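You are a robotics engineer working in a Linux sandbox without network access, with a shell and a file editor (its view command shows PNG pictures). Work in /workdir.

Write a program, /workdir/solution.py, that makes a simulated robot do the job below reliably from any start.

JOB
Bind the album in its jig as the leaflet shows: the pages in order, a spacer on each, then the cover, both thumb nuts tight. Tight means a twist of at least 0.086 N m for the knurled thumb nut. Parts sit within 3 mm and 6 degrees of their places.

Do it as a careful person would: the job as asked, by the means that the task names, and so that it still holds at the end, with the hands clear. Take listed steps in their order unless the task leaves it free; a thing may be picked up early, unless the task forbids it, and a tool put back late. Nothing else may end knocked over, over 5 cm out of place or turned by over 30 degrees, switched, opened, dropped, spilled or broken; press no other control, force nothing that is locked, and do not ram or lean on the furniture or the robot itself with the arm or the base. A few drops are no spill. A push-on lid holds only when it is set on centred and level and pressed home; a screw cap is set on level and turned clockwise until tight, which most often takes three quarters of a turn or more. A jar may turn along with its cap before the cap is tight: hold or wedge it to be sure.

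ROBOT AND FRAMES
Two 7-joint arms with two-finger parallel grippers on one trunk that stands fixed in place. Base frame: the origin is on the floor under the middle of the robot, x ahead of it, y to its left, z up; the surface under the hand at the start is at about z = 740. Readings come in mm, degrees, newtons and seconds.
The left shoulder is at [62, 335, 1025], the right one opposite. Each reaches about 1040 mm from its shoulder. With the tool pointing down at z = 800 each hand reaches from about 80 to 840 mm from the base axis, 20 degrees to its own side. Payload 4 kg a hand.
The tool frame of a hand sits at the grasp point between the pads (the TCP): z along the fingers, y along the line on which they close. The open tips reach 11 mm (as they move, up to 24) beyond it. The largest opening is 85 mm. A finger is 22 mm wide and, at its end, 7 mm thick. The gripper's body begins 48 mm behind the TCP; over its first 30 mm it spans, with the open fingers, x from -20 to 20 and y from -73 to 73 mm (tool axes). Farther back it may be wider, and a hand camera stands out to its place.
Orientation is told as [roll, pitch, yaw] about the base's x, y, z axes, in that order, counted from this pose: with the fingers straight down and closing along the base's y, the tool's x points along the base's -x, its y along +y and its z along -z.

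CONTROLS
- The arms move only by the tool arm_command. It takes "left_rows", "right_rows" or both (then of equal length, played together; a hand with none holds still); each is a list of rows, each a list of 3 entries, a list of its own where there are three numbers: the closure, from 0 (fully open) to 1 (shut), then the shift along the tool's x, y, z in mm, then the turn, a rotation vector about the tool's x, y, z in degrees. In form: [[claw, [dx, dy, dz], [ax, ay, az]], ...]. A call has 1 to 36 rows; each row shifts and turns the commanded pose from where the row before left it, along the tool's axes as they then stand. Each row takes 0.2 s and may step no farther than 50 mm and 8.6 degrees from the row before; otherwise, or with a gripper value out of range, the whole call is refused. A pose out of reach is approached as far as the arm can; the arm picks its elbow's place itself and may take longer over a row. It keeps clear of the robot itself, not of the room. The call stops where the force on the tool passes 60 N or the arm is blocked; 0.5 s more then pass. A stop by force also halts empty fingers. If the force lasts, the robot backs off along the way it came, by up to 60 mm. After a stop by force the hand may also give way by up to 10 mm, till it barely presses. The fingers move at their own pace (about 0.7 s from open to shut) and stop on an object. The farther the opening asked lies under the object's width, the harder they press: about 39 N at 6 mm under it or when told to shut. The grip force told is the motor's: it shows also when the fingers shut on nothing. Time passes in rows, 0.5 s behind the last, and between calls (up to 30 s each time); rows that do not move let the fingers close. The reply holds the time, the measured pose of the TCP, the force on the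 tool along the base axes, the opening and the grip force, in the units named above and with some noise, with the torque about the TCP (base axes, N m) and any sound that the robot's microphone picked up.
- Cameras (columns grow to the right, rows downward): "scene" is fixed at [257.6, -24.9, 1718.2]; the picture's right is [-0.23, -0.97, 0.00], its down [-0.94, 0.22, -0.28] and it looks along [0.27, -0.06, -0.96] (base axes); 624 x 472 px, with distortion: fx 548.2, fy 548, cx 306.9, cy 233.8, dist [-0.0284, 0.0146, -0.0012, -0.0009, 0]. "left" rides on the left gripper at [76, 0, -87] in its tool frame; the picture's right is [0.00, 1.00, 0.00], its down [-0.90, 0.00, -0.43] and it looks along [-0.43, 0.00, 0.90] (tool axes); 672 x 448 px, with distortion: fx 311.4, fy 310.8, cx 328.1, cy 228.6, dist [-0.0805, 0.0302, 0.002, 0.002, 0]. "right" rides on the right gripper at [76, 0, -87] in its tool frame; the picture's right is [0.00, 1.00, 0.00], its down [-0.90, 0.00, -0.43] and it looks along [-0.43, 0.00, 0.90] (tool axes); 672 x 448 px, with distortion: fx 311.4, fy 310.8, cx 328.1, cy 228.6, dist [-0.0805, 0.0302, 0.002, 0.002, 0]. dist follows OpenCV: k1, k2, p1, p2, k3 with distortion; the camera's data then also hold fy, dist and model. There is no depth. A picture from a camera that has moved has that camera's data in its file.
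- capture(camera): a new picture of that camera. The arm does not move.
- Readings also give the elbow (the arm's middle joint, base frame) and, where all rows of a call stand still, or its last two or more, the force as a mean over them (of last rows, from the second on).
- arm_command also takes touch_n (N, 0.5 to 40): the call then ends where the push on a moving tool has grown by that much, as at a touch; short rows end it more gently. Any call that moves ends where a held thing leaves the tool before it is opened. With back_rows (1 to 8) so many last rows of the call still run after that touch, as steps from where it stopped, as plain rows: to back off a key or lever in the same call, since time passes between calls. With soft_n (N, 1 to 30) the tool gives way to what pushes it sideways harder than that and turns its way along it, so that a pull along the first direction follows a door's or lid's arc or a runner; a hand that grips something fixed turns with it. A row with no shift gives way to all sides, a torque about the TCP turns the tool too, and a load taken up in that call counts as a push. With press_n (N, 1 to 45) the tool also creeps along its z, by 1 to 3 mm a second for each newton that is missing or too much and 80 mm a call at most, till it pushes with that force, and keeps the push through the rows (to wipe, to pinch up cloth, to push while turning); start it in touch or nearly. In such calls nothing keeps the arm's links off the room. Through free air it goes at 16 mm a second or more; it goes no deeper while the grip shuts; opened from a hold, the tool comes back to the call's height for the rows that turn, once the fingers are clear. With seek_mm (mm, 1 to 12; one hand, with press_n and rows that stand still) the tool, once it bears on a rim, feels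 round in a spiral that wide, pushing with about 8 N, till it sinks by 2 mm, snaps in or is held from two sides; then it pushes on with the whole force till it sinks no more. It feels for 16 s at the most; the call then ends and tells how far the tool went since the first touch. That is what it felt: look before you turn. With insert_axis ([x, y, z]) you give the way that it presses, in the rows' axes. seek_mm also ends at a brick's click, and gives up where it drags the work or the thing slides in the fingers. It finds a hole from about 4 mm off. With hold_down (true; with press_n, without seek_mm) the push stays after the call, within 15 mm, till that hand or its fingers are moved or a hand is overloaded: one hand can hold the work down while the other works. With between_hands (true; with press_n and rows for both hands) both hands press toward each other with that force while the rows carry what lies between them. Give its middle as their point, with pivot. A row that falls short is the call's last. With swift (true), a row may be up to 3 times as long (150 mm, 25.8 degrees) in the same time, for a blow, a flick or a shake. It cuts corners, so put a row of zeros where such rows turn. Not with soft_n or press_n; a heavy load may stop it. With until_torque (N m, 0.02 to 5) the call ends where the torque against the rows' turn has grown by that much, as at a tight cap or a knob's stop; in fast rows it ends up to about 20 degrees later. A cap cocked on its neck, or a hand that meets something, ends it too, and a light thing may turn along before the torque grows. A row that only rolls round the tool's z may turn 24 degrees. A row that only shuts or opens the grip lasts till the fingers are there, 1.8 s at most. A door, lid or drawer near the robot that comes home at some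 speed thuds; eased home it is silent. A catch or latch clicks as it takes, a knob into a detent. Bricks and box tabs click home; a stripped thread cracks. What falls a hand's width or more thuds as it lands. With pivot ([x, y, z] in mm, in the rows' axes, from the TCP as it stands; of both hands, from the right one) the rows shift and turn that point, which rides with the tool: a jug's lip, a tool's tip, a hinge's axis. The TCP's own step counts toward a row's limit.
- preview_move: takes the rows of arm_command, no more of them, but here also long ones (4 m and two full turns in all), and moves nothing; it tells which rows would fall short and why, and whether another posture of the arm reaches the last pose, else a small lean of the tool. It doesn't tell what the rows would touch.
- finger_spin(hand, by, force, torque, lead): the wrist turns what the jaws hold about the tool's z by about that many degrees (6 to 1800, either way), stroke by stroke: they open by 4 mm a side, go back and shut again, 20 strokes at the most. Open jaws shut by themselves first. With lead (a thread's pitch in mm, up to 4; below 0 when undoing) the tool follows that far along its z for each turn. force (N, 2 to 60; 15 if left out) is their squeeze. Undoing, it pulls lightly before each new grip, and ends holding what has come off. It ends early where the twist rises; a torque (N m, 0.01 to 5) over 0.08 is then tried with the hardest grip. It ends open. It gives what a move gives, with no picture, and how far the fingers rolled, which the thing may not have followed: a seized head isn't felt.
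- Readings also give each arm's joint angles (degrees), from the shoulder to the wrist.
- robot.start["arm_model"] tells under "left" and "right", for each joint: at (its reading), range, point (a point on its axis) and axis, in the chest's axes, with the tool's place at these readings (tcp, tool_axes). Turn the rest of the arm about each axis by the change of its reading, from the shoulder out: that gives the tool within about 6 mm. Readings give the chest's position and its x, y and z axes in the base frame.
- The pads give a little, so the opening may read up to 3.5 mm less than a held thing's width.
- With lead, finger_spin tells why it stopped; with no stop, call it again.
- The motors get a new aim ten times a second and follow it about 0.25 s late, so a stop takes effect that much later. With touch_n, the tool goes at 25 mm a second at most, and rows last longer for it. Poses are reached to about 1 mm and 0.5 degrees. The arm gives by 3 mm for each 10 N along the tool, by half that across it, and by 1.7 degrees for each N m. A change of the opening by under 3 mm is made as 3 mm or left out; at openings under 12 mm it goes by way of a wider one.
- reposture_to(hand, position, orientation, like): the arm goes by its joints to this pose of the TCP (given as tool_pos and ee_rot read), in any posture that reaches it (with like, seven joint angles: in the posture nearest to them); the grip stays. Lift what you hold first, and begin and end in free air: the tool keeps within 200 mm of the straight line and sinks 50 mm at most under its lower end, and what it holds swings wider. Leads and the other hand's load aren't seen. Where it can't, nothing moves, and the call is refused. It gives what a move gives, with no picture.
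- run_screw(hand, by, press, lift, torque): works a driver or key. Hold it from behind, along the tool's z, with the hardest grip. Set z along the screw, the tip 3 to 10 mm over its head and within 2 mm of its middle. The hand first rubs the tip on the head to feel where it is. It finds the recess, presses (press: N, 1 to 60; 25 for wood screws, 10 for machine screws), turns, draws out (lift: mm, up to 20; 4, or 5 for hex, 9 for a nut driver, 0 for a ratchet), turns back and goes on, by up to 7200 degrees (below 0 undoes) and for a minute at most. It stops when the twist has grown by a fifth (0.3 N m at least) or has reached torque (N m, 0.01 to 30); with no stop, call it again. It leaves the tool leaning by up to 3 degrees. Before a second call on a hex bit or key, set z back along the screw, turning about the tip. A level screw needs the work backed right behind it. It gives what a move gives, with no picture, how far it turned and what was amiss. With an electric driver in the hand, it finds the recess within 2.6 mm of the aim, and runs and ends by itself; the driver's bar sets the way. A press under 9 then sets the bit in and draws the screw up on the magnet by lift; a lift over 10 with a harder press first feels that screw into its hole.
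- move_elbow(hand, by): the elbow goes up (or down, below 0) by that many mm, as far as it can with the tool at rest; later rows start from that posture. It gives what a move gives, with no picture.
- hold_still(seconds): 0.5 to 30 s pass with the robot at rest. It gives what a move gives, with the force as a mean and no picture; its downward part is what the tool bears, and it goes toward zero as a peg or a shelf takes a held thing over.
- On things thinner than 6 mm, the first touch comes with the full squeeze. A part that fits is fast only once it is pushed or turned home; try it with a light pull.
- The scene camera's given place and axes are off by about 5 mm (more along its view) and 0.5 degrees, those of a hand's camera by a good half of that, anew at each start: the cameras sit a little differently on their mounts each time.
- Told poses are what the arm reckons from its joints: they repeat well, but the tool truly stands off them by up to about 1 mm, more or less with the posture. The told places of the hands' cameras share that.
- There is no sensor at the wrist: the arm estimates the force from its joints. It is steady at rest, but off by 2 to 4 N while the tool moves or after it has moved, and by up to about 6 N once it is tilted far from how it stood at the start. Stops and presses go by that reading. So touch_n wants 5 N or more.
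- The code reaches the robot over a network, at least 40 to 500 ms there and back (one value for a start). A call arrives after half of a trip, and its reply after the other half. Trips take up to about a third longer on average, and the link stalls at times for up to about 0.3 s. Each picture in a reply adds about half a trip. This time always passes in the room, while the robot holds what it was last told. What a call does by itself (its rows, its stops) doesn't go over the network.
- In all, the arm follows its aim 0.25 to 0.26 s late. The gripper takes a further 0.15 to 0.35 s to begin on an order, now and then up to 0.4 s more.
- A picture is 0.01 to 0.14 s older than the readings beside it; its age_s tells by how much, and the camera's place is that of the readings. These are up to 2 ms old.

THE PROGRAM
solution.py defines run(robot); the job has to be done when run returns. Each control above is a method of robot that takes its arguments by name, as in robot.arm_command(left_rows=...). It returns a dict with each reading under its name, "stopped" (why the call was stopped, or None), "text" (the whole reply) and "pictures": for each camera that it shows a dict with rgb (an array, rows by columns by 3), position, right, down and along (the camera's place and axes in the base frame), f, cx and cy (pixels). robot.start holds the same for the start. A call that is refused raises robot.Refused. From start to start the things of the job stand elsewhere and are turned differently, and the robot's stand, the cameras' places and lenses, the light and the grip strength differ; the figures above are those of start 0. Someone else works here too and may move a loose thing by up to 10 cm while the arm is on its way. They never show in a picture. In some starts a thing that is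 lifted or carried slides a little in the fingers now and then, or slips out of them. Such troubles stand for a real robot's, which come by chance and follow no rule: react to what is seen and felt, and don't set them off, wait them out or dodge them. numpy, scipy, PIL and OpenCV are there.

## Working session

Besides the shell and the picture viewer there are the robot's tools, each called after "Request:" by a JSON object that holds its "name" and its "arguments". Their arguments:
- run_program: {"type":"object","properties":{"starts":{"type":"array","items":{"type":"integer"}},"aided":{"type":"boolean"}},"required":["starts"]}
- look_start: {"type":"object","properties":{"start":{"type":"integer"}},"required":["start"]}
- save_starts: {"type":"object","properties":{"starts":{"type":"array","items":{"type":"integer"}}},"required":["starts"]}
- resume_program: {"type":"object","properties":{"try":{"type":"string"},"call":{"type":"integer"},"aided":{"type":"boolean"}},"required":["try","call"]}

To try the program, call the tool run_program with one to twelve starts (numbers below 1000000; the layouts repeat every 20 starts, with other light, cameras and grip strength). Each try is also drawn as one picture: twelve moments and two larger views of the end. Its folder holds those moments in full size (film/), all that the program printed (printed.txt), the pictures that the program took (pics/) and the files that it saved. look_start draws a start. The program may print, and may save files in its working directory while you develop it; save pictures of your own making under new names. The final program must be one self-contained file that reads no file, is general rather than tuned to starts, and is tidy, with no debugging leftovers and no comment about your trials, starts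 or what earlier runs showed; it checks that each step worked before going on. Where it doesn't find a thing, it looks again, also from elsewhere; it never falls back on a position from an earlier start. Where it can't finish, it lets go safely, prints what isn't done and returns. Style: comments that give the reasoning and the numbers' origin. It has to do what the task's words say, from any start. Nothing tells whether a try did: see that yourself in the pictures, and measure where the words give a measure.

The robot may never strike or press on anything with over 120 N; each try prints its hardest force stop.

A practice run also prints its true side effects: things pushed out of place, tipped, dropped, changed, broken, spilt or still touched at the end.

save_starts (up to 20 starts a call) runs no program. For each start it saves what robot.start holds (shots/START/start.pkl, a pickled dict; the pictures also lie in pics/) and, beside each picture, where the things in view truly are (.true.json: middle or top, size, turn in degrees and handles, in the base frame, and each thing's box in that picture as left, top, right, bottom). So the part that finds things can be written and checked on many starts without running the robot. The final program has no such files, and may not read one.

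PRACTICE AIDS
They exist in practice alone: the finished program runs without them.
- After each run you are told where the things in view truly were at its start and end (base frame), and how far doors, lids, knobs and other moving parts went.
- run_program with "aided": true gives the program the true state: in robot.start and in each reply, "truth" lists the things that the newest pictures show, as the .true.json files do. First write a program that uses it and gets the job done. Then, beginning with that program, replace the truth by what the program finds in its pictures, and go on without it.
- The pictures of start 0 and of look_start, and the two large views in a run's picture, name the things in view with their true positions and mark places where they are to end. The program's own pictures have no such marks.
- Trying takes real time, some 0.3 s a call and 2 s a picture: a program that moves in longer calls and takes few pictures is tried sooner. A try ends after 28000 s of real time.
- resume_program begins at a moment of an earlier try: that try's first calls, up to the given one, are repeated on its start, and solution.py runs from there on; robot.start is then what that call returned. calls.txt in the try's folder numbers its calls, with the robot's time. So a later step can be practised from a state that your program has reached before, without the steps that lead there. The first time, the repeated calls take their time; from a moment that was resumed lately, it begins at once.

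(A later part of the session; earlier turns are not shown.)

```bash
cd /workdir && ls && cat mk.sh && ls runs | tail -20 && cat runs/039_start305/trace.txt | head -150
```

```text
dev
mk.sh
pics
runs
shots
solution.py
src
start0
cat src/a_see.py src/b_move.py src/c_job.py "$@" > solution.py; python3 -c "import ast;ast.parse(open('solution.py').read())"; wc -l solution.py
036_start218
036_start219
036_start222
036_start227
036_start229
036_start231
037_start229
038_start300
038_start301
038_start302
038_start303
038_start304
038_start305
038_start306
038_start307
038_start308
038_start309
038_start310
038_start311
039_start305
   look 0 right [-27, 17, -28, 94, 10, 56, -3]
   look 1 right [25, 34, -28, 68, 28, 72, -54]
154 survey  -> None
   look 2 right [12, 61, -26, 50, 24, 73, -33]
   fit spacer [672.14 -84.24 770.51  -1.31  -4.51   0.26] 0.85
   fit spacer [672.23 -84.24 770.63  -1.75  -4.52   0.25] 0.83
   fit spacer [672.15 -84.24 770.54  -1.28  -4.52   0.26] 0.85
   fit spacer [672.15 -84.24 770.52  -1.24  -4.5    0.26] 0.85
   fit spacer [672.14 -84.24 770.52  -1.26  -4.51   0.26] 0.86
159 inspect_part (spacer [667.77 -86.59 759.8    0.     0.     0.  ] True) -> ([672.14 -84.24 770.52  -1.26  -4.51   0.26])
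159 is_home  -> False
168 pick_part RAISED the fingers do not hold it
168 stack RAISED the fingers do not hold it
   look 3 right [13, 53, -23, 69, 30, 52, -42]
   fit spacer [671.01 -84.09 771.31  -1.92  -5.53   0.27] 0.83
   fit spacer [671.02 -84.09 771.29  -1.84  -5.52   0.27] 0.82
   fit spacer [671.01 -84.09 771.3   -1.78  -5.53   0.28] 0.83
   fit spacer [671.01 -84.09 771.25  -1.72  -5.49   0.28] 0.83
   fit spacer [671.01 -84.1  771.18  -1.74  -5.43   0.28] 0.83
   fit spacer [671.02 -84.09 771.33  -2.    -5.55   0.27] 0.83
   fit spacer [671.02 -84.09 771.32  -1.93  -5.55   0.27] 0.82
   fit spacer [671.01 -84.09 771.29  -1.79  -5.53   0.28] 0.83
   fit spacer [671.02 -84.09 771.35  -1.98  -5.57   0.27] 0.82
173 inspect_part (spacer [672.44 -84.74 757.8   -1.26  -4.51   0.26] True) -> ([671.01 -84.1  771.18  -1.74  -5.43   0.28])
173 is_home  -> False
182 pick_part RAISED the fingers do not hold it
182 stack RAISED the fingers do not hold it
   look 4 right [13, 53, -23, 69, 30, 52, -43]
   fit spacer [670.03 -86.07 765.24   3.89  -0.47  -0.3 ] 0.99
187 inspect_part (spacer [670.65 -83.46 757.8   -1.65  -4.93   0.31] True) -> ([670.03 -86.07 765.24   3.89  -0.47  -0.3 ])
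187 is_home  -> False
   stop right stopped in row 6 (right hand): the force on the tool changed by as much as was asked; the  [675.5, -87.7, 787.1] [2.5, -1.3, 1.3] [0.06, 0.09, 0.08] 26.5
196 pick_part RAISED the fingers do not hold it
196 stack RAISED the fingers do not hold it
   look 5 right [13, 53, -24, 70, 30, 53, -43]
   fit spacer [668.59 -93.24 764.28  55.77  -2.47   3.57] 0.88
204 inspect_part (spacer [668.7  -85.65 757.8    3.98  -0.66  -0.08] True) -> ([668.59 -93.24 764.28  55.77  -2.47   3.57])
204 is_home  -> False
   stop right stopped in row 11 (right hand): the force on the tool changed by as much as was asked; the [663.4, -93.5, 785.6] [1.9, -0.9, 1.3] [-0.03, -0.02, -0.02] 0.0
214 drag_clear  -> None
214 stack (spacer) -> False
   look 6 right [13, 48, -22, 79, 29, 47, -43]
   fit spacer [ 667.61 -100.28  751.23   -2.01    0.46    0.65] 0.98
219 inspect_part (spacer [633.59 -93.18 764.28  55.77  -2.47   3.57] True) -> ([ 667.61 -100.28  751.23   -2.01    0.46    0.65])
   look 7 right [12, 52, -22, 72, 28, 51, -40]
   fit spacer [ 667.64 -100.54  751.82   -0.25   -0.07    0.65] 1.00
221 inspect_part (spacer [ 667.61 -100.28  751.23   -2.01    0.46    0.65] True) -> ([ 667.64 -100.54  751.82   -0.25   -0.07    0.65])
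221 is_home  -> False
   stop right stopped in row 4 (right hand): the force on the tool changed by as much as was asked; the  [664.8, -100.4, 778.6] [1.4, -1.2, 1.3] [0.34, -0.09, 0.2] 25.7
230 pick_part RAISED the fingers do not hold it
230 stack RAISED the fingers do not hold it
   look 8 right [12, 51, -21, 72, 28, 50, -40]
   fit spacer [ 667.61 -100.42  752.03   -0.1    -0.66    0.65] 0.99
236 inspect_part (spacer [ 667.54 -100.62  757.8     0.     -0.      0.95] True) -> ([ 667.61 -100.42  752.03   -0.1    -0.66    0.65])
236 is_home  -> False
   stop right stopped in row 7 (right hand): the force on the tool changed by as much as was asked; the  [657.8, -99.7, 775.6] [2.0, 0.9, 0.5] [-0.26, 0.04, -0.08] 26.5
   stop right stopped in row 3 (right hand): the held thing left the tool; the commanded pose is now the [656.3, -100.9, 776.6] [2.5, -0.9, 0.3] [0.01, -0.04, 0.11] 7.6
246 pick_part RAISED the fingers do not hold it
246 stack RAISED the fingers do not hold it
   look 9 right [13, 51, -20, 72, 26, 50, -39]
   fit spacer [667.73 -99.84 751.85  -0.05  -0.05  -1.61] 0.98
253 inspect_part (spacer [ 666.13 -101.32  757.8    -0.29    0.2     0.79] True) -> ([667.73 -99.84 751.85  -0.05  -0.05  -1.61])
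253 is_home  -> False
   stop right stopped in row 9 (right hand): the force on the tool changed by as much as was asked; the  [662.7, -99.1, 776.5] [1.7, 0.3, 0.3] [-0.01, -0.04, -0.06] 0.0
262 drag_clear  -> None
262 stack (spacer) -> False
   look 10 right [15, 47, -17, 80, 25, 46, -44]
   fit spacer [652.62 -99.67 751.19  -0.18   0.08  -1.37] 0.98
267 inspect_part (spacer [632.73 -99.79 751.85  -0.05  -0.05  -1.61] True) -> ([652.62 -99.67 751.19  -0.18   0.08  -1.37])
   look 11 right [15, 49, -17, 76, 25, 48, -42]
   fit spacer [652.91 -99.47 752.05  -0.46  -0.5   -1.36] 0.98
269 inspect_part (spacer [652.62 -99.67 751.19  -0.18   0.08  -1.37] True) -> ([652.91 -99.47 752.05  -0.46  -0.5   -1.36])
269 is_home  -> False
   stop right stopped in row 6 (right hand): the force on the tool changed by as much as was asked; the  [657.8, -99.4, 775.6] [1.1, -2.0, 0.1] [0.35, 0.02, -0.02] 25.9
281 pick_part  -> None ['load', '[ -9.6    0.    22.05 179.03   0.25  18.5 ]']
   look 12 right [15, 51, -16, 74, 24, 48, -41]
   fit spacer [652.18 -99.78 793.55  -0.12  -0.1   -1.33] 0.89
281 see_in_hand  -> None ['load', '[ -9.91   0.24  22.13 178.9    0.12  18.41]']
   look 13 right [8, 51, -17, 75, 24, 46, -34]
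   fit spacer [ 670.51 -161.45  792.75   -0.1    -0.25   -0.48] 0.86
283 see_in_hand  -> None ['load', '[ -9.79   0.24  22.04 178.67   0.06  18.47]']
296 thread_on_posts  -> None
296 stack (spacer) -> False
   look 14 right [8, 48, -18, 76, 23, 48, -32]
   fit spacer [ 670.09 -161.73  765.86    0.14   -0.61   -0.1 ] 0.80
299 inspect_part (spacer [ 670.1  -161.67  764.8     0.      0.     -0.09] True) -> ([ 670.09 -161.73  765.86    0.14   -0.61   -0.1 ])
   stop right stopped in row 8 (right hand): the force on the tool changed by as much as was asked; the  [670.3, -161.7, 788.4] [1.1, -0.8, 1.1] [0.13, -0.06, 0.12] 0.0
307 feel_height ([ 670.1  -161.67  759.8 ] 765.86 764.80 6.00) -> 764.30
307 is_home  -> True
307 stack (spacer) -> True
318 leave  -> None
real s 106.74255442619324
```

```bash
cd /workdir && cat src/c_job.py
```

```text
# ---------------------------------------------------------------- the job

TABLE_Z = 740.0             # roughly; the jig's height is then felt
MAT_THICKNESS = 8.0
MAT_U, MAT_V = (-205, 125), (-419, 381)   # the mat's extent in the jig's frame
LEANS = (0, 12, 20, 28)
GRIP_UNDER = 4.0            # how far the tips go below a part that lies free
OVERTRAVEL = 8.0            # how far a touch is aimed beyond its mark: the arm lags and gives
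DRAG = 35.0                 # brings the grip at u = -24 out past the end of a neighbour's photo
EXACT = 0.45                # mm: a landing good enough for the posts
# The tips of the posts guide a hole from about 1 mm off, and arm and camera together may err
# by twice that. So after two misses, spots on two rings round the post are tried.
AIMS = ((0, 0), (0, 0), (1.2, 0), (-1.2, 0), (0, 1.2), (0, -1.2),
        (1.5, 1.5), (-1.5, -1.5), (1.5, -1.5), (-1.5, 1.5), (2.4, 0), (-2.4, 0), (0, 2.4), (0, -2.4))
NUT_WIDTH = 2 * NUT_RADIUS
NUT_ENTRY = 3.2             # a nut sinks this far onto the post before its thread takes
TIPS_OVER_FOOT = 3.5        # the pads creep 2 mm down a nut that they push on
THREAD_PITCH = 0.8          # M5
STROKE_YAW, STROKE = 150.0, 240.0   # the right wrist rolls freely from 150 down to -90 degrees
HOLD_DOWN = 8.0             # N: keeps the loose album from riding up over the jig's 3 mm brackets
TIPPING_YAW = 90.0          # the right wrist then leans out to its own side
TIGHT = 0.17                # N m: twice what is asked, as the wrist's estimate is coarse
SQUEEZE = 30.0              # N: two pads on the 9 mm radius then pass that twist even at a friction of a third
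TRIES = 20


def on_its_side(nut):
    return 45 < tilt(nut) < 135


class Job:
    """The steps of the binding, and what is known of the work so far."""

    def __init__(self, robot):
        self.robot = robot
        readings = dict(robot.start)
        self.left, self.right = Hand(robot, "left", readings), Hand(robot, "right", readings)
        self.jig = None         # on the back cover's top, midway between the posts
        self.stacked = []
        self.felt_top = None    # the height of the stack, as last felt
        self.fastened = []      # the u of each post whose nut is tight
        self.overviews = []     # the pictures of the last survey
        self.sightings = {}     # for each shape, the rough poses that they show
        self.last_seen = None   # where the thing now in work is believed to be
        self.failed_grips = []

    # ---- heights and places

    @property
    def mat_z(self):
        return self.jig[2, 3] - BACK_OVER_MAT

    @property
    def post_top(self):
        return self.jig[2, 3] + POST_HEIGHT

    @property
    def stack_top(self):
        return self.jig[2, 3] + sum(part.thickness for part in self.stacked)

    def in_jig(self, pose):
        return place(inverse(self.jig) @ pose)

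    def floor_under(self, point):
        u, v, _ = carry(inverse(self.jig), point)
        return self.mat_z - MAT_THICKNESS * (not (MAT_U[0] < u < MAT_U[1] and MAT_V[0] < v < MAT_V[1]))

    def post(self, u):
        return level(carry(self.jig, (u, 0, POST_HEIGHT)))

    def can_take(self, hand, *tools):
        """In reach, and with the camera well short of the leaflet, which rises some 200 mm behind the posts."""
        return all(hand.reaches(tool, near=FOLDED) and self.in_jig(tool @ hand.camera_in_tool)[0] < 150
                   for tool in tools)

    def bring(self, hand, goal, opening=WIDE):
        """Take an empty hand to a pose over the work, the other one out of its way."""
        other = self.left if hand is self.right else self.right
        if apart(other.pose, other.park) > 30:
            other.move(raised(other.pose, 40), other.park)
        hand.move(goal, opening=opening)

    def rise(self, hand):
        """Straight up, till the fingers clear the posts and any nut on them."""
        lack = self.post_top + NUT_HEIGHT + 8 - tip_height(hand.pose, 0)
        if lack > 0:
            hand.move(raised(hand.pose, lack), stride=15)

    def overlook(self, hand, target, height, leans=(15, 25, 35, 45)):
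        """A picture from this far above, the target in the middle of what the fingers leave free."""
        for lean in leans:
            back = height * np.tan(np.radians(lean - 11))   # that middle is 11 degrees off the tool's z
            goal = hand.camera_at(np.array(target) + [-back, 0, height], pointing(lean=lean))
            if hand.reaches(goal):
                break
        self.bring(hand, goal)
        return hand.look()

    def feel_height(self, spot, highest, lowest, force=TOUCH):
        """Come down on a spot with the right hand's shut fingers, and give the height at which they touch."""
        hand, opening = self.right, 0.0
        attitude = shift(*spot[:2]) @ pointing(heading(self.jig)) @ shift(z=-fingertip(opening))
        self.bring(hand, raised(attitude, max(highest + 6, self.post_top + NUT_HEIGHT + 8)), opening)
        hand.move(raised(attitude, highest + 6), stride=15)
        touched = hand.feel(raised(attitude, lowest - OVERTRAVEL), force)
        height = tip_height(hand.pose, opening)
        self.rise(hand)
        if not touched:
            raise Setback("nothing was felt where something should be")
        return height

    # ---- the jig and the cameras

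    def find_jig(self):
        """Find the posts, and with them how the right camera sits on its hand."""
        hand = self.right
        height = TABLE_Z + MAT_THICKNESS + BACK_OVER_MAT
        # One picture from this high takes in the middle of the table; the others cover its corners.
        for x, y in ((560, -130), (450, 50), (620, -330), (620, 0), (420, -330)):
            hand.mount[:] = 0
            view = self.overlook(hand, (x, y, height), 460, leans=(20, 35))
            for score, guess in view.search(JIG, np.array([x, y, height]), 280)[:2]:
                if score > 0.45 and self.measure_jig(guess):
                    return True
        raise Setback("the jig was not found")

    def measure_jig(self, guess):
        """Take the exact pose of the jig; false if it is not at this guess."""
        hand, views = self.right, []
        # Seen from three sides, an error of the camera's place circles round the true spot.
        for yaw in (0, -90, 90):
            self.bring(hand, guess @ shift(0, -10, 72) @ pointing(yaw))
            views.append(hand.look())
            if len(views) == 1:
                near, share = fit(views, JIG, guess, UPRIGHT, FROM_AFAR)
                if share < 0.4:
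                    return False
                guess = at_height(near, guess[2, 3])
        pose, share = fit(views, JIG, guess, FLAT, FROM_AFAR, calibrate=True)
        if share < 0.6:
            return False
        # No turn about the vertical shows the camera's error in height; a touch does.
        self.jig = pose
        self.felt_top = self.feel_height(carry(pose, JIG.middle), pose[2, 3] + 5, pose[2, 3] - 10)
        self.jig, _ = fit(views, JIG, at_height(pose, self.felt_top), FLAT, calibrate=True)
        return True

    def calibrate_left(self):
        """The jig's place is known by now, so a look at it, while it is bare, tells how the left camera sits."""
        hand, views = self.left, []
        hand.mount[:] = 0
        for height, sideways in ((60, 0), (100, 50)):
            goals = [self.jig @ shift(0, sideways - 10, height) @ pointing(lean=lean) for lean in (*LEANS, 36)]
            self.bring(hand, next((goal for goal in goals if hand.reaches(goal)), goals[-1]))
            views.append(hand.look())
        return fit(views, JIG, self.jig, FIXED, FROM_AFAR, calibrate=True)[1] > 0.45

    # ---- finding loose things

    def sight(self, view, shape, around, radius):
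        """Rough poses of a shape, less what only looks like it: the cover's brown band, the floor."""
        covers = view.search(COVER, around, radius + 25) if shape is SPACER else []
        return [(score, pose) for score, pose in view.search(shape, around, radius)
                if score > 0.35 and all(apart(pose, cover) > 12 for likely, cover in covers if likely > 0.5)
                and MAT_U[0] - 30 < self.in_jig(pose)[0] < MAT_U[1] + 80 and abs(self.in_jig(pose)[1]) < 600]

    def survey(self, sought, variant):
        """Note the rough places of the thing sought and of those needed later, from above each half of the mat."""
        found = {shape: [] for shape in (sought, *LEAFLET_ORDER[len(self.stacked):], NUT)}
        u, height = ((-50, 370), (-10, 300), (-110, 330))[variant % 3]
        self.overviews = []
        for v in (-210, 170):
            target = carry(self.jig, (u, v, 0))
            self.overviews.append(self.overlook(self.right, target, height))
            for shape in found:
                found[shape] += self.sight(self.overviews[-1], shape, target - [0, 0, 6 * (shape is NUT)], 330)
        for shape, sightings in found.items():
            best = max([score for score, _ in sightings], default=0)
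            sightings.sort(key=lambda s: -s[0])
            if shape is SPACER:   # of the convincing ones, the nearest to the jig comes first: it may be in the way
                sightings.sort(key=lambda s: apart(s[1], self.jig) if s[0] > 0.75 * best else np.inf)
            self.sightings[shape] = []
            for _, pose in sightings:
                if all(apart(pose, other) > 15 for other in self.sightings[shape]):
                    self.sightings[shape].append(pose)

    def locate(self, shape):
        """The exact pose of one such thing, the picture that shows it, and the hand that took that."""
        for variant in range(4):
            while self.last_seen is not None or self.sightings.get(shape):
                guess = self.sightings[shape].pop(0) if self.last_seen is None else self.last_seen
                self.last_seen = None
                # It may have been moved or have bounced: go on till it lies right under the camera.
                for _ in range(3):
                    found = self.inspect_nut(guess) if shape is NUT else self.inspect_part(shape, guess, variant < 2)
                    if found is None:
                        break
                    if apart(found[0], guess) < 12:
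                        self.last_seen = found[0]
                        return found
                    guess = found[0]
            if variant < 3:
                self.survey(shape, variant)
        raise Setback(f"no {shape.name} was found")

    # ---- pages, spacers and cover

    def grip_pose(self, part, lean, u=0.0, by_photo=False):
        """The tool's pose in the part's frame, and the width between the fingers."""
        low, high = PHOTO_V if by_photo else part.span(u)
        depth = 2.0 if by_photo else part.thickness + GRIP_UNDER
        corner = FINGER_HALF_WIDTH * np.sin(np.radians(abs(lean)))
        # A leaning finger holds with its lower corner, so that is brought toward the middle.
        tips = shift(u + lean / 7, (low + high) / 2, corner - depth) @ pointing(lean=lean)
        return tips @ shift(z=-fingertip(high - low)), high - low

    def choose_hand(self, part, pose, only=None):
        """The hand and the least lean with which both the part and the posts are in reach."""
        # On a bare top, upright fingertips ride up over a 2 mm edge; a corner of theirs does not.
        on_rails = tilt(pose) < 4 and abs(pose[2, 3] - part.thickness - self.mat_z - RAIL_OVER_MAT) < 4
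        least = 0 if on_rails and not self.failed_grips else 12
        for hand, leans in ((self.right, LEANS[:3]), (self.left, LEANS), (self.right, (*LEANS[3:], -12))):
            for lean in leans:
                grip, _ = self.grip_pose(part, lean)
                tools = raised(pose @ grip, 55), raised(self.jig @ grip, 55)
                if only in (None, hand) and abs(lean) >= least and self.can_take(hand, *tools):
                    return hand, lean
        raise Setback(f"the {part.name} lies out of reach")

    def fit_part(self, view, part, guess):
        """A part that has fallen may lie at any height and aslant, so poor fits are begun again."""
        slack = (20, 20, 20, 3, 15, 15) if part.symmetric else ANYHOW   # a narrow strip hardly shows its roll
        eye = place(view.camera())
        middle = carry(guess, part.middle)
        best = guess, 0.0
        for roll, pitch in ((0, 0), (0, 12), (0, -12)) + ((22, 0), (-22, 0)) * (not part.symmetric):
            for z in (middle[2], self.mat_z + 3, self.post_top - 8):
                centre = eye + (middle - eye) * (z - eye[2]) / (middle[2] - eye[2])
                start = level(centre, heading(guess)) @ turn(roll, pitch) @ shift(*-part.middle)
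                pose, share = fit([view], part, start, slack, reaches=(7, 5, 3, 2, 1, 1))
                # Something narrower, like a rail, fits only where it would reach into the mat.
                sunk = max(self.floor_under(corner) - corner[2] for corner in carry(pose, part.corners))
                if share > best[1] and sunk < 6:
                    best = pose, share
                if best[1] > (0.85 if apart(best[0], self.jig) > 3 else 0.65):   # the posts hide some of the holes
                    return best
        return best

    def inspect_part(self, part, guess, picky):
        """A close look from over where it would be gripped. Picky, it takes only a part in plain view."""
        guess = level(place(guess), heading(guess))
        hand, lean = self.choose_hand(part, guess)
        over = guess @ self.grip_pose(part, lean)[0]
        self.bring(hand, at_height(over, max(over[2, 3] + 55, self.post_top + 45)))
        view = hand.look()
        sightings = self.sight(view, part, carry(guess, part.middle), 125)
        for _, rough in sorted(sightings, key=lambda s: apart(s[1], guess) / 300 - s[0])[:3]:
            pose, share = self.fit_part(view, part, rough)
            # In plain view nine tenths of the edges agree. On the posts, or half hidden, it may be two thirds.
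            if share > (0.75 if picky and not self.is_in_line(pose) else 0.55):
                return pose, view, hand
        return None

    def clutter(self, view, tool, opening, floor=("mat", "plate")):
        """The share of the fingers' landing places that is not bare floor."""
        spots = [(x, side * (opening / 2 + y), fingertip(opening))
                 for x in range(-12, 13, 2) for y in (-2, 1, 4, 7) for side in (-1, 1)]
        pixels = view.project(carry(tool, spots))[None]
        return 1 - np.minimum(2 * sum(view.sample(view.likeness[m], pixels) for m in floor), 1).mean()

    def close_in(self, hand, goal, pose, width, top):
        """Lower the open fingers round the thing at pose, whose top is at this height, and grip it."""
        opening = width + 10
        hand.move(at_height(goal, hand.pose[2, 3]), opening=opening)
        hand.move(raised(goal, top + 4 - tip_height(goal, opening)), stride=15)
        if hand.feel(goal):
< truncated lines 279-348 >
... and its photo; the part slides down the rest.
            floor = self.stack_top + (PHOTO_HEIGHT if part is SPACER else 0)
            hand.feel(tool_for(floor + 1 + hang, aim))
            if (hand.pose @ hand.load)[2, 3] - part.thickness < self.post_top - 3:
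                hand.open(width + 8)
                self.last_seen = at_height(self.jig, self.stack_top + part.thickness)
                self.rise(hand)
                return
            hand.move(raised(hand.pose, 8), stride=10)
        raise Setback(f"the {part.name} does not go over the posts")

    def is_in_line(self, pose):
        """Are both holes of a part at this pose where the posts belong?"""
        return all(apart(pose @ shift(u), self.post(u)) < 3 for u in (-POST_U, POST_U))

    def is_home(self, part, pose):
        """Is the part seen round the posts and felt to lie on the stack?"""
        if not self.is_in_line(pose):
            return False
        seat = self.stack_top + part.thickness
        # A picture tells the height to some 3 mm only. A firmer second touch frees a part that has jammed.
        for force in (TOUCH, 2 * TOUCH):
            height = self.feel_height(place(self.jig), max(seat, pose[2, 3]), seat, force)
            if height < self.felt_top + part.thickness / 2:
                self.last_seen = None
                raise Setback(f"the stack has not grown, so what was seen is not the {part.name}")
            if height < seat + 1.5:
                self.felt_top = height
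                return True
        return False

    def stack(self, part):
        """One go at getting the part onto the posts; true once it is found lying there."""
        pose, view, hand = self.locate(part)
        if self.is_home(part, pose):
            self.stacked.append(part)
            return True
        if len(self.failed_grips) >= 3:
            self.drag_clear(hand, part, pose)
        else:
            self.pick_part(hand, part, pose, view)
            self.thread_on_posts(hand, part)
        return False

    # ---- nuts

    def inspect_nut(self, guess):
        """Two pictures: one from straight above for the nut's outline, one from beside that for its height."""
        hand = self.right
        eye = place(at_height(guess, self.post_top + 150))
        pairs = [(hand.camera_at(eye, pointing(yaw, lean)), shift(y=step))
                 for yaw, lean in ((0, 11), (90, 11), (150, 11), (0, 30)) for step in (70, -70)]
        goal, step = next((pair for pair in pairs if hand.reaches(pair[0], pair[0] @ pair[1])), pairs[-1])
        self.bring(hand, goal)
        above = hand.look()
        hand.move(goal @ step)
        aside = hand.look()
        sightings = [pose for _, pose in self.sight(above, NUT, place(guess), 125)]
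        # The guess itself comes first: a glint may hide a nut from the rough search.
        for rough in [guess, *sorted(sightings, key=lambda pose: apart(pose, guess))]:
            pose = fit_nut(above, aside, place(rough))
            if pose is not None and all(apart(pose, self.post(u)) > 10 for u in self.fastened):
                return pose, above, hand
        return None

    def pick_nut(self, pose, view):
        """Grip a nut across its knurl where the fingers have most room, and lift it; gives the lean used."""
        hand = self.right
        # The options stand in the order of preference. A nut that has fallen over is gripped so that it can be tipped.
        leans, shifts, below = (0, 15, -15, 28), (0,), NUT_HEIGHT / 2
        if on_its_side(pose):
            yaw = TIPPING_YAW + half_turn(2 * (heading(pose @ turn(y=-90)) - TIPPING_YAW)) / 2
            yaws, shifts, below = (yaw, yaw - 180), (0, -6, 6), NUT_RADIUS
        elif tilt(pose) > 90:
            yaws, leans = (TIPPING_YAW, 0, -90, 180), (-15,)
        else:
            yaws = (0, 30, -30, 60, -60, 90)
        floor = ("mat", "plate") if self.floor_under(place(pose)) == self.mat_z else ("wood", "cream")

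        def goal(yaw, lean, along):
            tool = shift(*place(pose)) @ pointing(yaw, lean) @ shift(along + lean / 7, 0, -fingertip(NUT_WIDTH))
            return raised(tool, pose[2, 3] - below + 1.5 - tip_height(tool, NUT_WIDTH))

        costs = {}
        for option in product(yaws, leans, shifts):
            tool, (yaw, lean, along) = goal(*option), option
            if self.can_take(hand, tool, raised(tool, 60)):
                costs[option] = (self.clutter(view, tool, NUT_WIDTH + 10, floor) + self.failed_grips.count(option)
                                 + 0.02 * yaws.index(yaw) + 0.3 * leans.index(lean) + 0.005 * abs(along))
        if not costs:
            raise Setback("a nut lies out of reach")
        choice = min(costs, key=costs.get)
        self.failed_grips.append(choice)
        self.close_in(hand, goal(*choice), pose, NUT_WIDTH, pose[2, 3] + below)
        self.failed_grips.pop()
        hand.load[1, 3] = 0   # the fingers have centred it
        self.rise(hand)
        return choice[1]

    def gauge_nut(self):
        """Note where the held nut is: a touch on the cover gives its height, a picture then the rest."""
        hand = self.right
        standing = level(carry(self.jig, (0, 0, 0))) @ pointing(STROKE_YAW) @ shift(*-place(hand.load))
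        standing = raised(standing, self.stack_top + NUT_HEIGHT / 2 - self.jig[2, 3])
        hand.move(at_height(standing, hand.pose[2, 3]), stride=35)
        hand.move(raised(standing, 8), stride=15)
        if not hand.feel(raised(standing, -OVERTRAVEL)):
            raise Setback("the held nut does not meet the cover")
        view = hand.look()
        blob = view.brass_blob(place(at_height(view.tool @ hand.load, self.stack_top + NUT_HEIGHT / 2)))
        if blob is None:
            raise Setback("the nut is not seen in the hand")
        hand.load = inverse(view.tool) @ level(blob.middle)
        hand.load[1, 3] = 0

    def set_nut_on_post(self, u):
        """Lower the held nut till it has sunk over the post's tip."""
        hand = self.right
        for aim in AIMS:
            self.gauge_nut()
            on_tip = self.post(u) @ shift(*aim, NUT_HEIGHT / 2) @ pointing(STROKE_YAW) @ shift(*-place(hand.load))
            above = raised(on_tip, 4)
            hand.move(at_height(hand.pose, above[2, 3]), stride=15)
            hand.move(above, stride=15, within=EXACT)
            touched = hand.feel(raised(on_tip, -NUT_ENTRY - OVERTRAVEL))
            if touched and hand.pose[2, 3] < on_tip[2, 3] - NUT_ENTRY / 2:
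                return
            hand.move(above, stride=10)
        raise Setback("the nut does not go onto the post")

    def round_nut(self, u, foot):
        """Bring the open fingers round the nut on this post, with the wrist wound back for a stroke."""
        hand = self.right
        goal = at_height(self.post(u), foot + TIPS_OVER_FOOT + fingertip(NUT_WIDTH)) @ pointing(STROKE_YAW)
        if apart(hand.pose, goal) > 4 or hand.pose[2, 3] > goal[2, 3] + 4:
            self.rise(hand)
            self.bring(hand, at_height(goal, self.post_top + NUT_HEIGHT + 35), NUT_WIDTH + 10)
        else:
            # A row that only rolls may be long, so the way back is rolled first.
            hand.play([(0, 0, 0, 0, 0, -20)] * int((STROKE_YAW - tool_yaw(hand.pose)) % 360 // 20))
        hand.move(goal, stride=12, within=1.0)

    def run_down(self, u, foot):
        """Long strokes of the wrist bring a nut whose foot is at this height to within a turn of the cover."""
        hand = self.right
        advance = STROKE / 360 * THREAD_PITCH
        rows = int(STROKE / 20)
        while foot - advance > self.stack_top + 0.4:
            if not hand.holding:
                self.round_nut(u, foot)
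                hand.grip(at_height(self.post(u), foot + NUT_HEIGHT / 2), NUT_WIDTH)
            if hand.play(STILL + [(0, 0, 0, 0, 0, STROKE / rows)] * rows, press_n=HOLD_DOWN):
                raise Setback("a stroke on the nut was stopped")
            foot -= advance
            hand.open(NUT_WIDTH + 10)
        hand.open(NUT_WIDTH + 10)

    def tighten(self, u):
        """The robot's own strokes feel the twist best. They cannot push, but a lead well over the pitch does."""
        hand = self.right
        for _ in range(8):
            self.round_nut(u, self.stack_top)
            stopped = hand.note(self.robot.finger_spin(hand=hand.name, by=180, force=SQUEEZE, torque=TIGHT, lead=3))
            hand.open(NUT_WIDTH + 10)
            if stopped and "torque" in stopped:
                self.rise(hand)
                return True
        raise Setback("the nut does not come tight")

    def nut_foot(self, u):
        """The height of the foot of the nut on this post, felt on its top."""
        top = self.feel_height(place(self.post(u)), self.post_top + NUT_HEIGHT, self.stack_top + NUT_HEIGHT)
        return top - NUT_HEIGHT

    def fasten(self, u):
        """One go at getting a nut tight on this post; true once it is."""
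        pose, view, _ = self.locate(NUT)
        if tilt(pose) < 45 and apart(pose, self.post(u)) < 3:
            foot = self.nut_foot(u) - 0.5   # rather too low: the long strokes must not seat it
        else:
            lean = self.pick_nut(pose, view)
            if tilt(pose) > 45:
                # Let go at this lean, it falls a quarter turn on: from its cap to its side, from there to an end.
                self.lay_down(self.right, pointing(TIPPING_YAW, 55))
                return False
            if lean:
                self.lay_down(self.right, pointing(0, lean))   # where it can be taken upright
                return False
            self.set_nut_on_post(u)
            foot = self.post_top - NUT_ENTRY
        self.last_seen = at_height(self.post(u), foot + NUT_HEIGHT / 2)
        self.run_down(u, foot)
        self.tighten(u)
        # A cocked nut resists too, but it stands high.
        if self.nut_foot(u) > self.stack_top + 1.5:
            raise Setback("the nut is not down on the cover")
        self.fastened.append(u)
        return True

    def seat_album(self):
        """True if the album is seen in the jig. If it has turned out along with a nut, it is lifted back by one."""
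        home = self.last_seen = at_height(self.jig, self.stack_top)
        pose, _, _ = self.locate(ALBUM)
        if self.is_in_line(pose):
            return True
        hand, pose = self.right, level(place(at_height(pose, self.stack_top)), heading(pose))
        goal = pose @ shift(self.fastened[0], 0, TIPS_OVER_FOOT + fingertip(NUT_WIDTH)) @ DOWN
        self.bring(hand, raised(goal, 40))
        self.close_in(hand, goal, pose, NUT_WIDTH, self.stack_top + NUT_HEIGHT)
        seated = home @ inverse(hand.load)
        hand.move(raised(hand.pose, 10), raised(seated, 10), stride=10, within=EXACT)
        hand.feel(raised(seated, -OVERTRAVEL))
        hand.open(NUT_WIDTH + 10)
        return False

    # ---- the whole

    def free_spot(self, hand, attitude):
        """The barest place on the mat in front of the row that this hand reaches so, and the right one upright."""
        patch = np.array([(u, v, 0) for u in range(-60, 61, 6) for v in range(-45, 46, 6)])

        def worth(spot):
            points = carry(spot, patch)[None]
            bare = [view.sample(view.likeness["mat"], view.project(points)) > 0.1 for view in self.overviews]
            over = shift(*place(raised(spot, 30)))
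            in_reach = hand.reaches(over @ attitude) + self.right.reaches(over @ DOWN)
            return np.max(bare, 0).mean() + in_reach - apart(spot, hand.pose) / 20000   # distance only breaks ties

        spots = [self.jig @ shift(MAT_U[0] + 70, v, -BACK_OVER_MAT) for v in range(-240, 241, 40)]
        return place(max(spots, key=worth))

    def lay_down(self, hand, attitude):
        """Set the load on a free spot, with the tool in this attitude, and let go."""
        self.rise(hand)
        attitude = shift(*-place(attitude)) @ attitude
        down = shift(*self.free_spot(hand, attitude)) @ attitude
        down = raised(down, self.mat_z - tip_height(down, hand.load_width))
        hand.move(at_height(down, hand.pose[2, 3]), stride=35)
        hand.move(raised(down, 15), stride=15)
        hand.feel(raised(down, -1))
        self.last_seen = hand.pose @ hand.load
        hand.open(hand.load_width + 10)
        self.rise(hand)

    def withdraw(self):
        """Make ready for a new try: hands up, arms in a good posture, and what is held laid down."""
        for hand in (self.left, self.right):
            if hand.load is not None:
                load = hand.pose @ hand.load
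                # What is already threaded on the posts is left there.
                on_posts = (load[2, 3] < self.post_top + 3
                            and min(apart(load, self.post(u)) for u in (-POST_U, 0, POST_U)) < 2)
                if on_posts or not hand.holding:
                    self.last_seen = at_height(load, self.mat_z + RAIL_OVER_MAT)
                    hand.open(hand.load_width + 10)
            if hand.astray or hand.twisted:
                hand.take_posture()
            if hand.load is not None:
                self.lay_down(hand, hand.pose)
            if self.jig is not None:
                self.rise(hand)

    def insist(self, step, *subject):
        """Repeat a step, each time from a fresh look, till it is seen to be done."""
        self.last_seen, self.failed_grips = None, []
        for _ in range(TRIES):
            try:
                self.withdraw()
                if step(*subject):
                    return
            except (Setback, self.robot.Refused) as setback:
                print(f"Trying again: {setback}.")
        raise Setback("a step failed too often")

    def bind(self):
        """The leaflet's steps in their order."""
        self.insist(self.find_jig)
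        self.insist(self.calibrate_left)
        for part in LEAFLET_ORDER:
            self.insist(self.stack, part)
        # Both nuts are tightened a second time, as each may have eased the other.
        for step, u in product((self.fasten, self.tighten), (POST_U, -POST_U)):
            self.insist(step, u)
            self.insist(self.seat_album)

    def leave(self):
        """Let go of everything and lift both hands clear, whatever has gone before."""
        with suppress(Setback, self.robot.Refused):
            self.withdraw()
        for hand in (self.left, self.right):
            with suppress(Setback, self.robot.Refused):
                hand.open(hand.reading("width") + 10)
                hand.move(raised(hand.pose, 60), hand.park)


def run(robot):
    job = Job(robot)
    try:
        job.bind()
        print("The album is bound.")
    except Setback as reason:
        undone = [part.name for part in LEAFLET_ORDER[len(job.stacked):]] + ["thumb nut"] * (2 - len(job.fastened))
        print(f"Stopped, as {reason}. Not done: {', '.join(undone) or 'the last check of the nuts'}.")
    finally:
        job.leave()
```

```bash
cd /workdir && sed -n 270,355p src/c_job.py; cat dev/res.py dev/k.py dev/e32.py dev/debug.py
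```

```text
        pixels = view.project(carry(tool, spots))[None]
        return 1 - np.minimum(2 * sum(view.sample(view.likeness[m], pixels) for m in floor), 1).mean()

    def close_in(self, hand, goal, pose, width, top):
        """Lower the open fingers round the thing at pose, whose top is at this height, and grip it."""
        opening = width + 10
        hand.move(at_height(goal, hand.pose[2, 3]), opening=opening)
        hand.move(raised(goal, top + 4 - tip_height(goal, opening)), stride=15)
        if hand.feel(goal):
            if tip_height(hand.pose, opening) > top + 1.5:
                raise Setback("a finger came down on something")
            # The tips rest on what the thing lies on; a light push keeps them down as they close.
            hand.play([np.r_[hand.pose[:3, :3].T @ [0, 0, -1.2], 0, 0, 0]])
        hand.grip(pose, width)

    def pick_part(self, hand, part, pose, view):
        """Grip the part where the fingers have most room, and lift it."""
        _, lean = self.choose_hand(part, pose, only=hand)
        if tilt(pose) < 3:
            pose = level(place(pose), heading(pose))
        # A choice is a place along the spine and whether to grip by the photo's edges, which needs no room.
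        # Costs are in shares of clutter; a grip off the middle, or one that has failed, counts against it.
        costs = {(0, True): 0.3} if part.has_photo else {}
        for u in (0, -8, 8, -16, 16, -24, 24):
            grip, width = self.grip_pose(part, lean, u)
            astride_tab = part.has_photo and 4 < abs(u - part.tab) < 28
            costs[u, False] = self.clutter(view, pose @ grip, width + 10) + abs(u) / 80 + astride_tab
        choice = min(costs, key=lambda c: costs[c] + 0.6 * self.failed_grips.count(c))
        grip, width = self.grip_pose(part, lean, *choice)
        self.failed_grips.append(choice)
        top = carry(pose, (choice[0], part.middle[1], PHOTO_HEIGHT * choice[1]))[2]
        self.close_in(hand, pose @ grip, pose, width, top)
        hand.load[1, 3] = inverse(grip)[1, 3]   # the fingers have centred the part between them
        lowest = min(tip_height(hand.pose, width), *carry(pose, part.corners)[:, 2])
        hand.move(raised(hand.pose, max(self.post_top + 6 - lowest, 5)), stride=12)
        self.failed_grips.pop()

    def drag_clear(self, hand, part, pose):
        """With the shut fingers on top of it, draw a part out from whatever hems it in, toward the bare mat."""
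        _, lean = self.choose_hand(part, pose, only=hand)
        top = carry(pose, part.middle + [0, 0, PHOTO_HEIGHT * part.has_photo])
        goal = level(top, heading(pose)) @ pointing(lean=lean) @ shift(z=-fingertip(0))
        goal = raised(goal, top[2] - tip_height(goal, 0))
        way = self.jig[:3, 0] * (-DRAG if self.in_jig(pose)[0] > MAT_U[0] / 2 else DRAG)
        self.failed_grips = [None]   # all grips are worth a new try, but with a lean
        hand.move(at_height(goal, hand.pose[2, 3]), opening=0.0)
        hand.move(raised(goal, 10), stride=15)
        if hand.feel(raised(goal, -OVERTRAVEL - 4)):
            hand.play([np.r_[hand.pose[:3, :3].T @ way / 10, 0, 0, 0]] * 10, press_n=TOUCH)
            self.last_seen = shift(*way) @ pose

    def see_in_hand(self, hand, part):
        """Note the part's pose in the hand as it is now: it may have slid."""
        view = hand.look()
        guess = view.tool @ hand.load
        slack = (20, 20, 20, 1, 15, 15) if part.symmetric else ANYHOW
        pose, share = fit([view], part, guess, slack)
        for step in ((8, 0, 0, 0, 0, 0), (-8, 0, 0, 0, 0, 0), (0, 0, 0, 0, 10, 0), (0, 0, 0, 0, -10, 0)):
            if share < 0.8:
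                again = fit([view], part, guess @ nudge(step), slack, FROM_AFAR)
                pose, share = max((pose, share), again, key=lambda f: f[1])
        if share < 0.55:
            raise Setback(f"the {part.name} is not seen in the hand")
        hand.load = inverse(view.tool) @ pose

    def thread_on_posts(self, hand, part):
        """Lower the held part over both posts and let it go there."""
        width = hand.load_width

        def tool_for(underside, aim):
            return at_height(self.jig @ shift(*aim), underside + part.thickness) @ inverse(hand.load)

        self.see_in_hand(hand, part)
        for aim in AIMS:
            hang = max(-tip_height(tool_for(0, aim), width), 0)   # of the fingertips below the part
            hand.move(tool_for(self.post_top + hang + 4, aim), stride=35)
            self.see_in_hand(hand, part)
            hand.move(tool_for(self.post_top + 3, aim), within=EXACT)
            # The fingertips stop short of the stack and its photo; the part slides down the rest.
            floor = self.stack_top + (PHOTO_HEIGHT if part is SPACER else 0)
            hand.feel(tool_for(floor + 1 + hang, aim))
            if (hand.pose @ hand.load)[2, 3] - part.thickness < self.post_top - 3:
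                hand.open(width + 8)
                self.last_seen = at_height(self.jig, self.stack_top + part.thickness)
                self.rise(hand)
                return


def resumed(robot, jig, mount, stacked=7, fastened=()):
    R = dict(robot.start); R.update(robot.capture(camera='right')); R['pictures'].update(robot.capture(camera='left')['pictures'])
    class Rb:
        start = R
        def __getattr__(s, n): return getattr(robot, n)
    job = Job(Rb())
    job.jig = level(jig[:3], jig[3]); job.stacked = list(LEAFLET_ORDER[:stacked]); job.fastened = list(fastened)
    job.right.mount[:] = mount
    for h in (job.left, job.right): h.astray = False; h.asked = h.reading('width')
    return job
JIGPOSE, MOUNT, MOUNTL = [670.1, -161.67, 759.8, -0.09], [-2.43, -0.3, 4.83, 0.11, -0.04, 0.02], [3.64, -3.23, -4.42, 0.13, 0.01, -0.18]  # 0.91 0.96
def _run(robot):
    job = resumed(robot, JIGPOSE, MOUNT, 1); job.left.mount[:] = MOUNTL; job.felt_top = JIGPOSE[2] + 1.7
    job.survey(SPACER, 0)
    print([place(p).round() for p in job.sightings[SPACER]])
    job.insist(job.stack, SPACER)
    job.leave()


# ======== development wrapper (not part of the final program)
import pickle, traceback, time as _time
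np.set_printoptions(precision=2, suppress=True, linewidth=200)
LOG = []; JOB = []
def _six(T): return np.r_[place(T), Rotation.from_matrix(T[:3, :3]).as_rotvec(degrees=True)]
_out = open('trace.txt', 'w')
def say(*a): print(*a, file=_out, flush=True)
def _fmt(x):
    if isinstance(x, np.ndarray): return str(_six(x) if x.shape == (4, 4) else x)
    if isinstance(x, tuple): return '(' + ' '.join(_fmt(i) for i in x if not isinstance(i, (View, Hand))) + ')'
    if isinstance(x, float): return '%.2f' % x
    return str(getattr(x, 'name', x if not isinstance(x, (View, list)) else ''))
def _wrap(cls, name, args=True):
    f = getattr(cls, name)
    def g(self, *a, **k):
        try: r = f(self, *a, **k)
        except Exception as e:
            say('%.0f' % JOB[0].right.readings['t'], name, 'RAISED', e); raise
        say('%.0f' % JOB[0].right.readings['t'], name, _fmt(a) if args else '', '->', _fmt(r), *(['load', _fmt(h.load)] for h in (JOB[0].left, JOB[0].right) if h.load is not None)); return r
    setattr(cls, name, g)
for _n in 'find_jig calibrate_left survey inspect_part inspect_nut pick_part drag_clear see_in_hand thread_on_posts is_home feel_height stack pick_nut gauge_nut set_nut_on_post run_down tighten fasten lay_down seat_album leave'.split():
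    if hasattr(Job, _n): _wrap(Job, _n, _n in ('inspect_part', 'inspect_nut', 'stack', 'feel_height', 'run_down', 'tighten'))
_note = Hand.note
def note(self, r):
    s = _note(self, r)
    if 'fingers rolled' in r['text']: say('   spin', [l for l in r['text'].split('\n') if 'rolled' in l or 'sound' in l], bool(s))
    elif 'sound' in r['text'] or 'heard' in r['text']: say('   SOUND', [l for l in r['text'].split('\n') if 'sound' in l or 'heard' in l])
    if s: say('   stop', self.name, s[:90], self.reading('tool_pos'), self.reading('ft_force'), self.reading('moment'), self.reading('width'))
    return s
Hand.note = note
def look(self):
    r = self.robot.capture(camera=self.name); pic = r['pictures'][self.name]
    LOG.append(dict(t=self.readings['t'], hand=self.name, pic=pic, tool=self.pose, cit=self.camera_in_tool, load=self.load, width=self.reading('width'), mount=self.mount.copy(), truth=r.get('truth'),
                    jig=JOB[0].jig, n=len(JOB[0].stacked), by=traceback.extract_stack()[-2].name))
    say('   look', len(LOG) - 1, self.name, [round(q) for q in self.reading('joint angles')])
    return View(pic, self.camera_in_tool, self.reading('width'), self.mount)
Hand.look = look
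_fit = fit
def fit(views, shape, *a, **k):
    r = _fit(views, shape, *a, **k)
    if k.get('calibrate'): say('   calib', _six(r[0]), '%.2f' % r[1], views[0].mount)
    else: say('   fit', shape.name, _six(r[0]), '%.2f' % r[1])
    return r
_blob = View.brass_blob
def blob(self, near):
    b = _blob(self, near); say('   blob', b and '%s %.1f %.1f %.0f' % b); return b
View.brass_blob = blob
_move = Hand.move
def move(self, *goals, **k):
    t = self.readings['t']
    try: _move(self, *goals, **k)
    except Setback as e:
        say('   MOVE FAILED', e, 'goal', _six(goals[-1]), 'at', _six(self.pose), 'miss %.1f' % self.miss(goals[-1]), self.reading('joint angles')); raise
Hand.move = move
_init = Job.__init__
def init(self, robot): _init(self, robot); JOB.append(self)
Job.__init__ = init
_run = run
def run(robot):
    t0 = _time.time()
    try: _run(robot)
    finally:
        pickle.dump(LOG, open('log.pkl', 'wb')); say('real s', _time.time() - t0)
```

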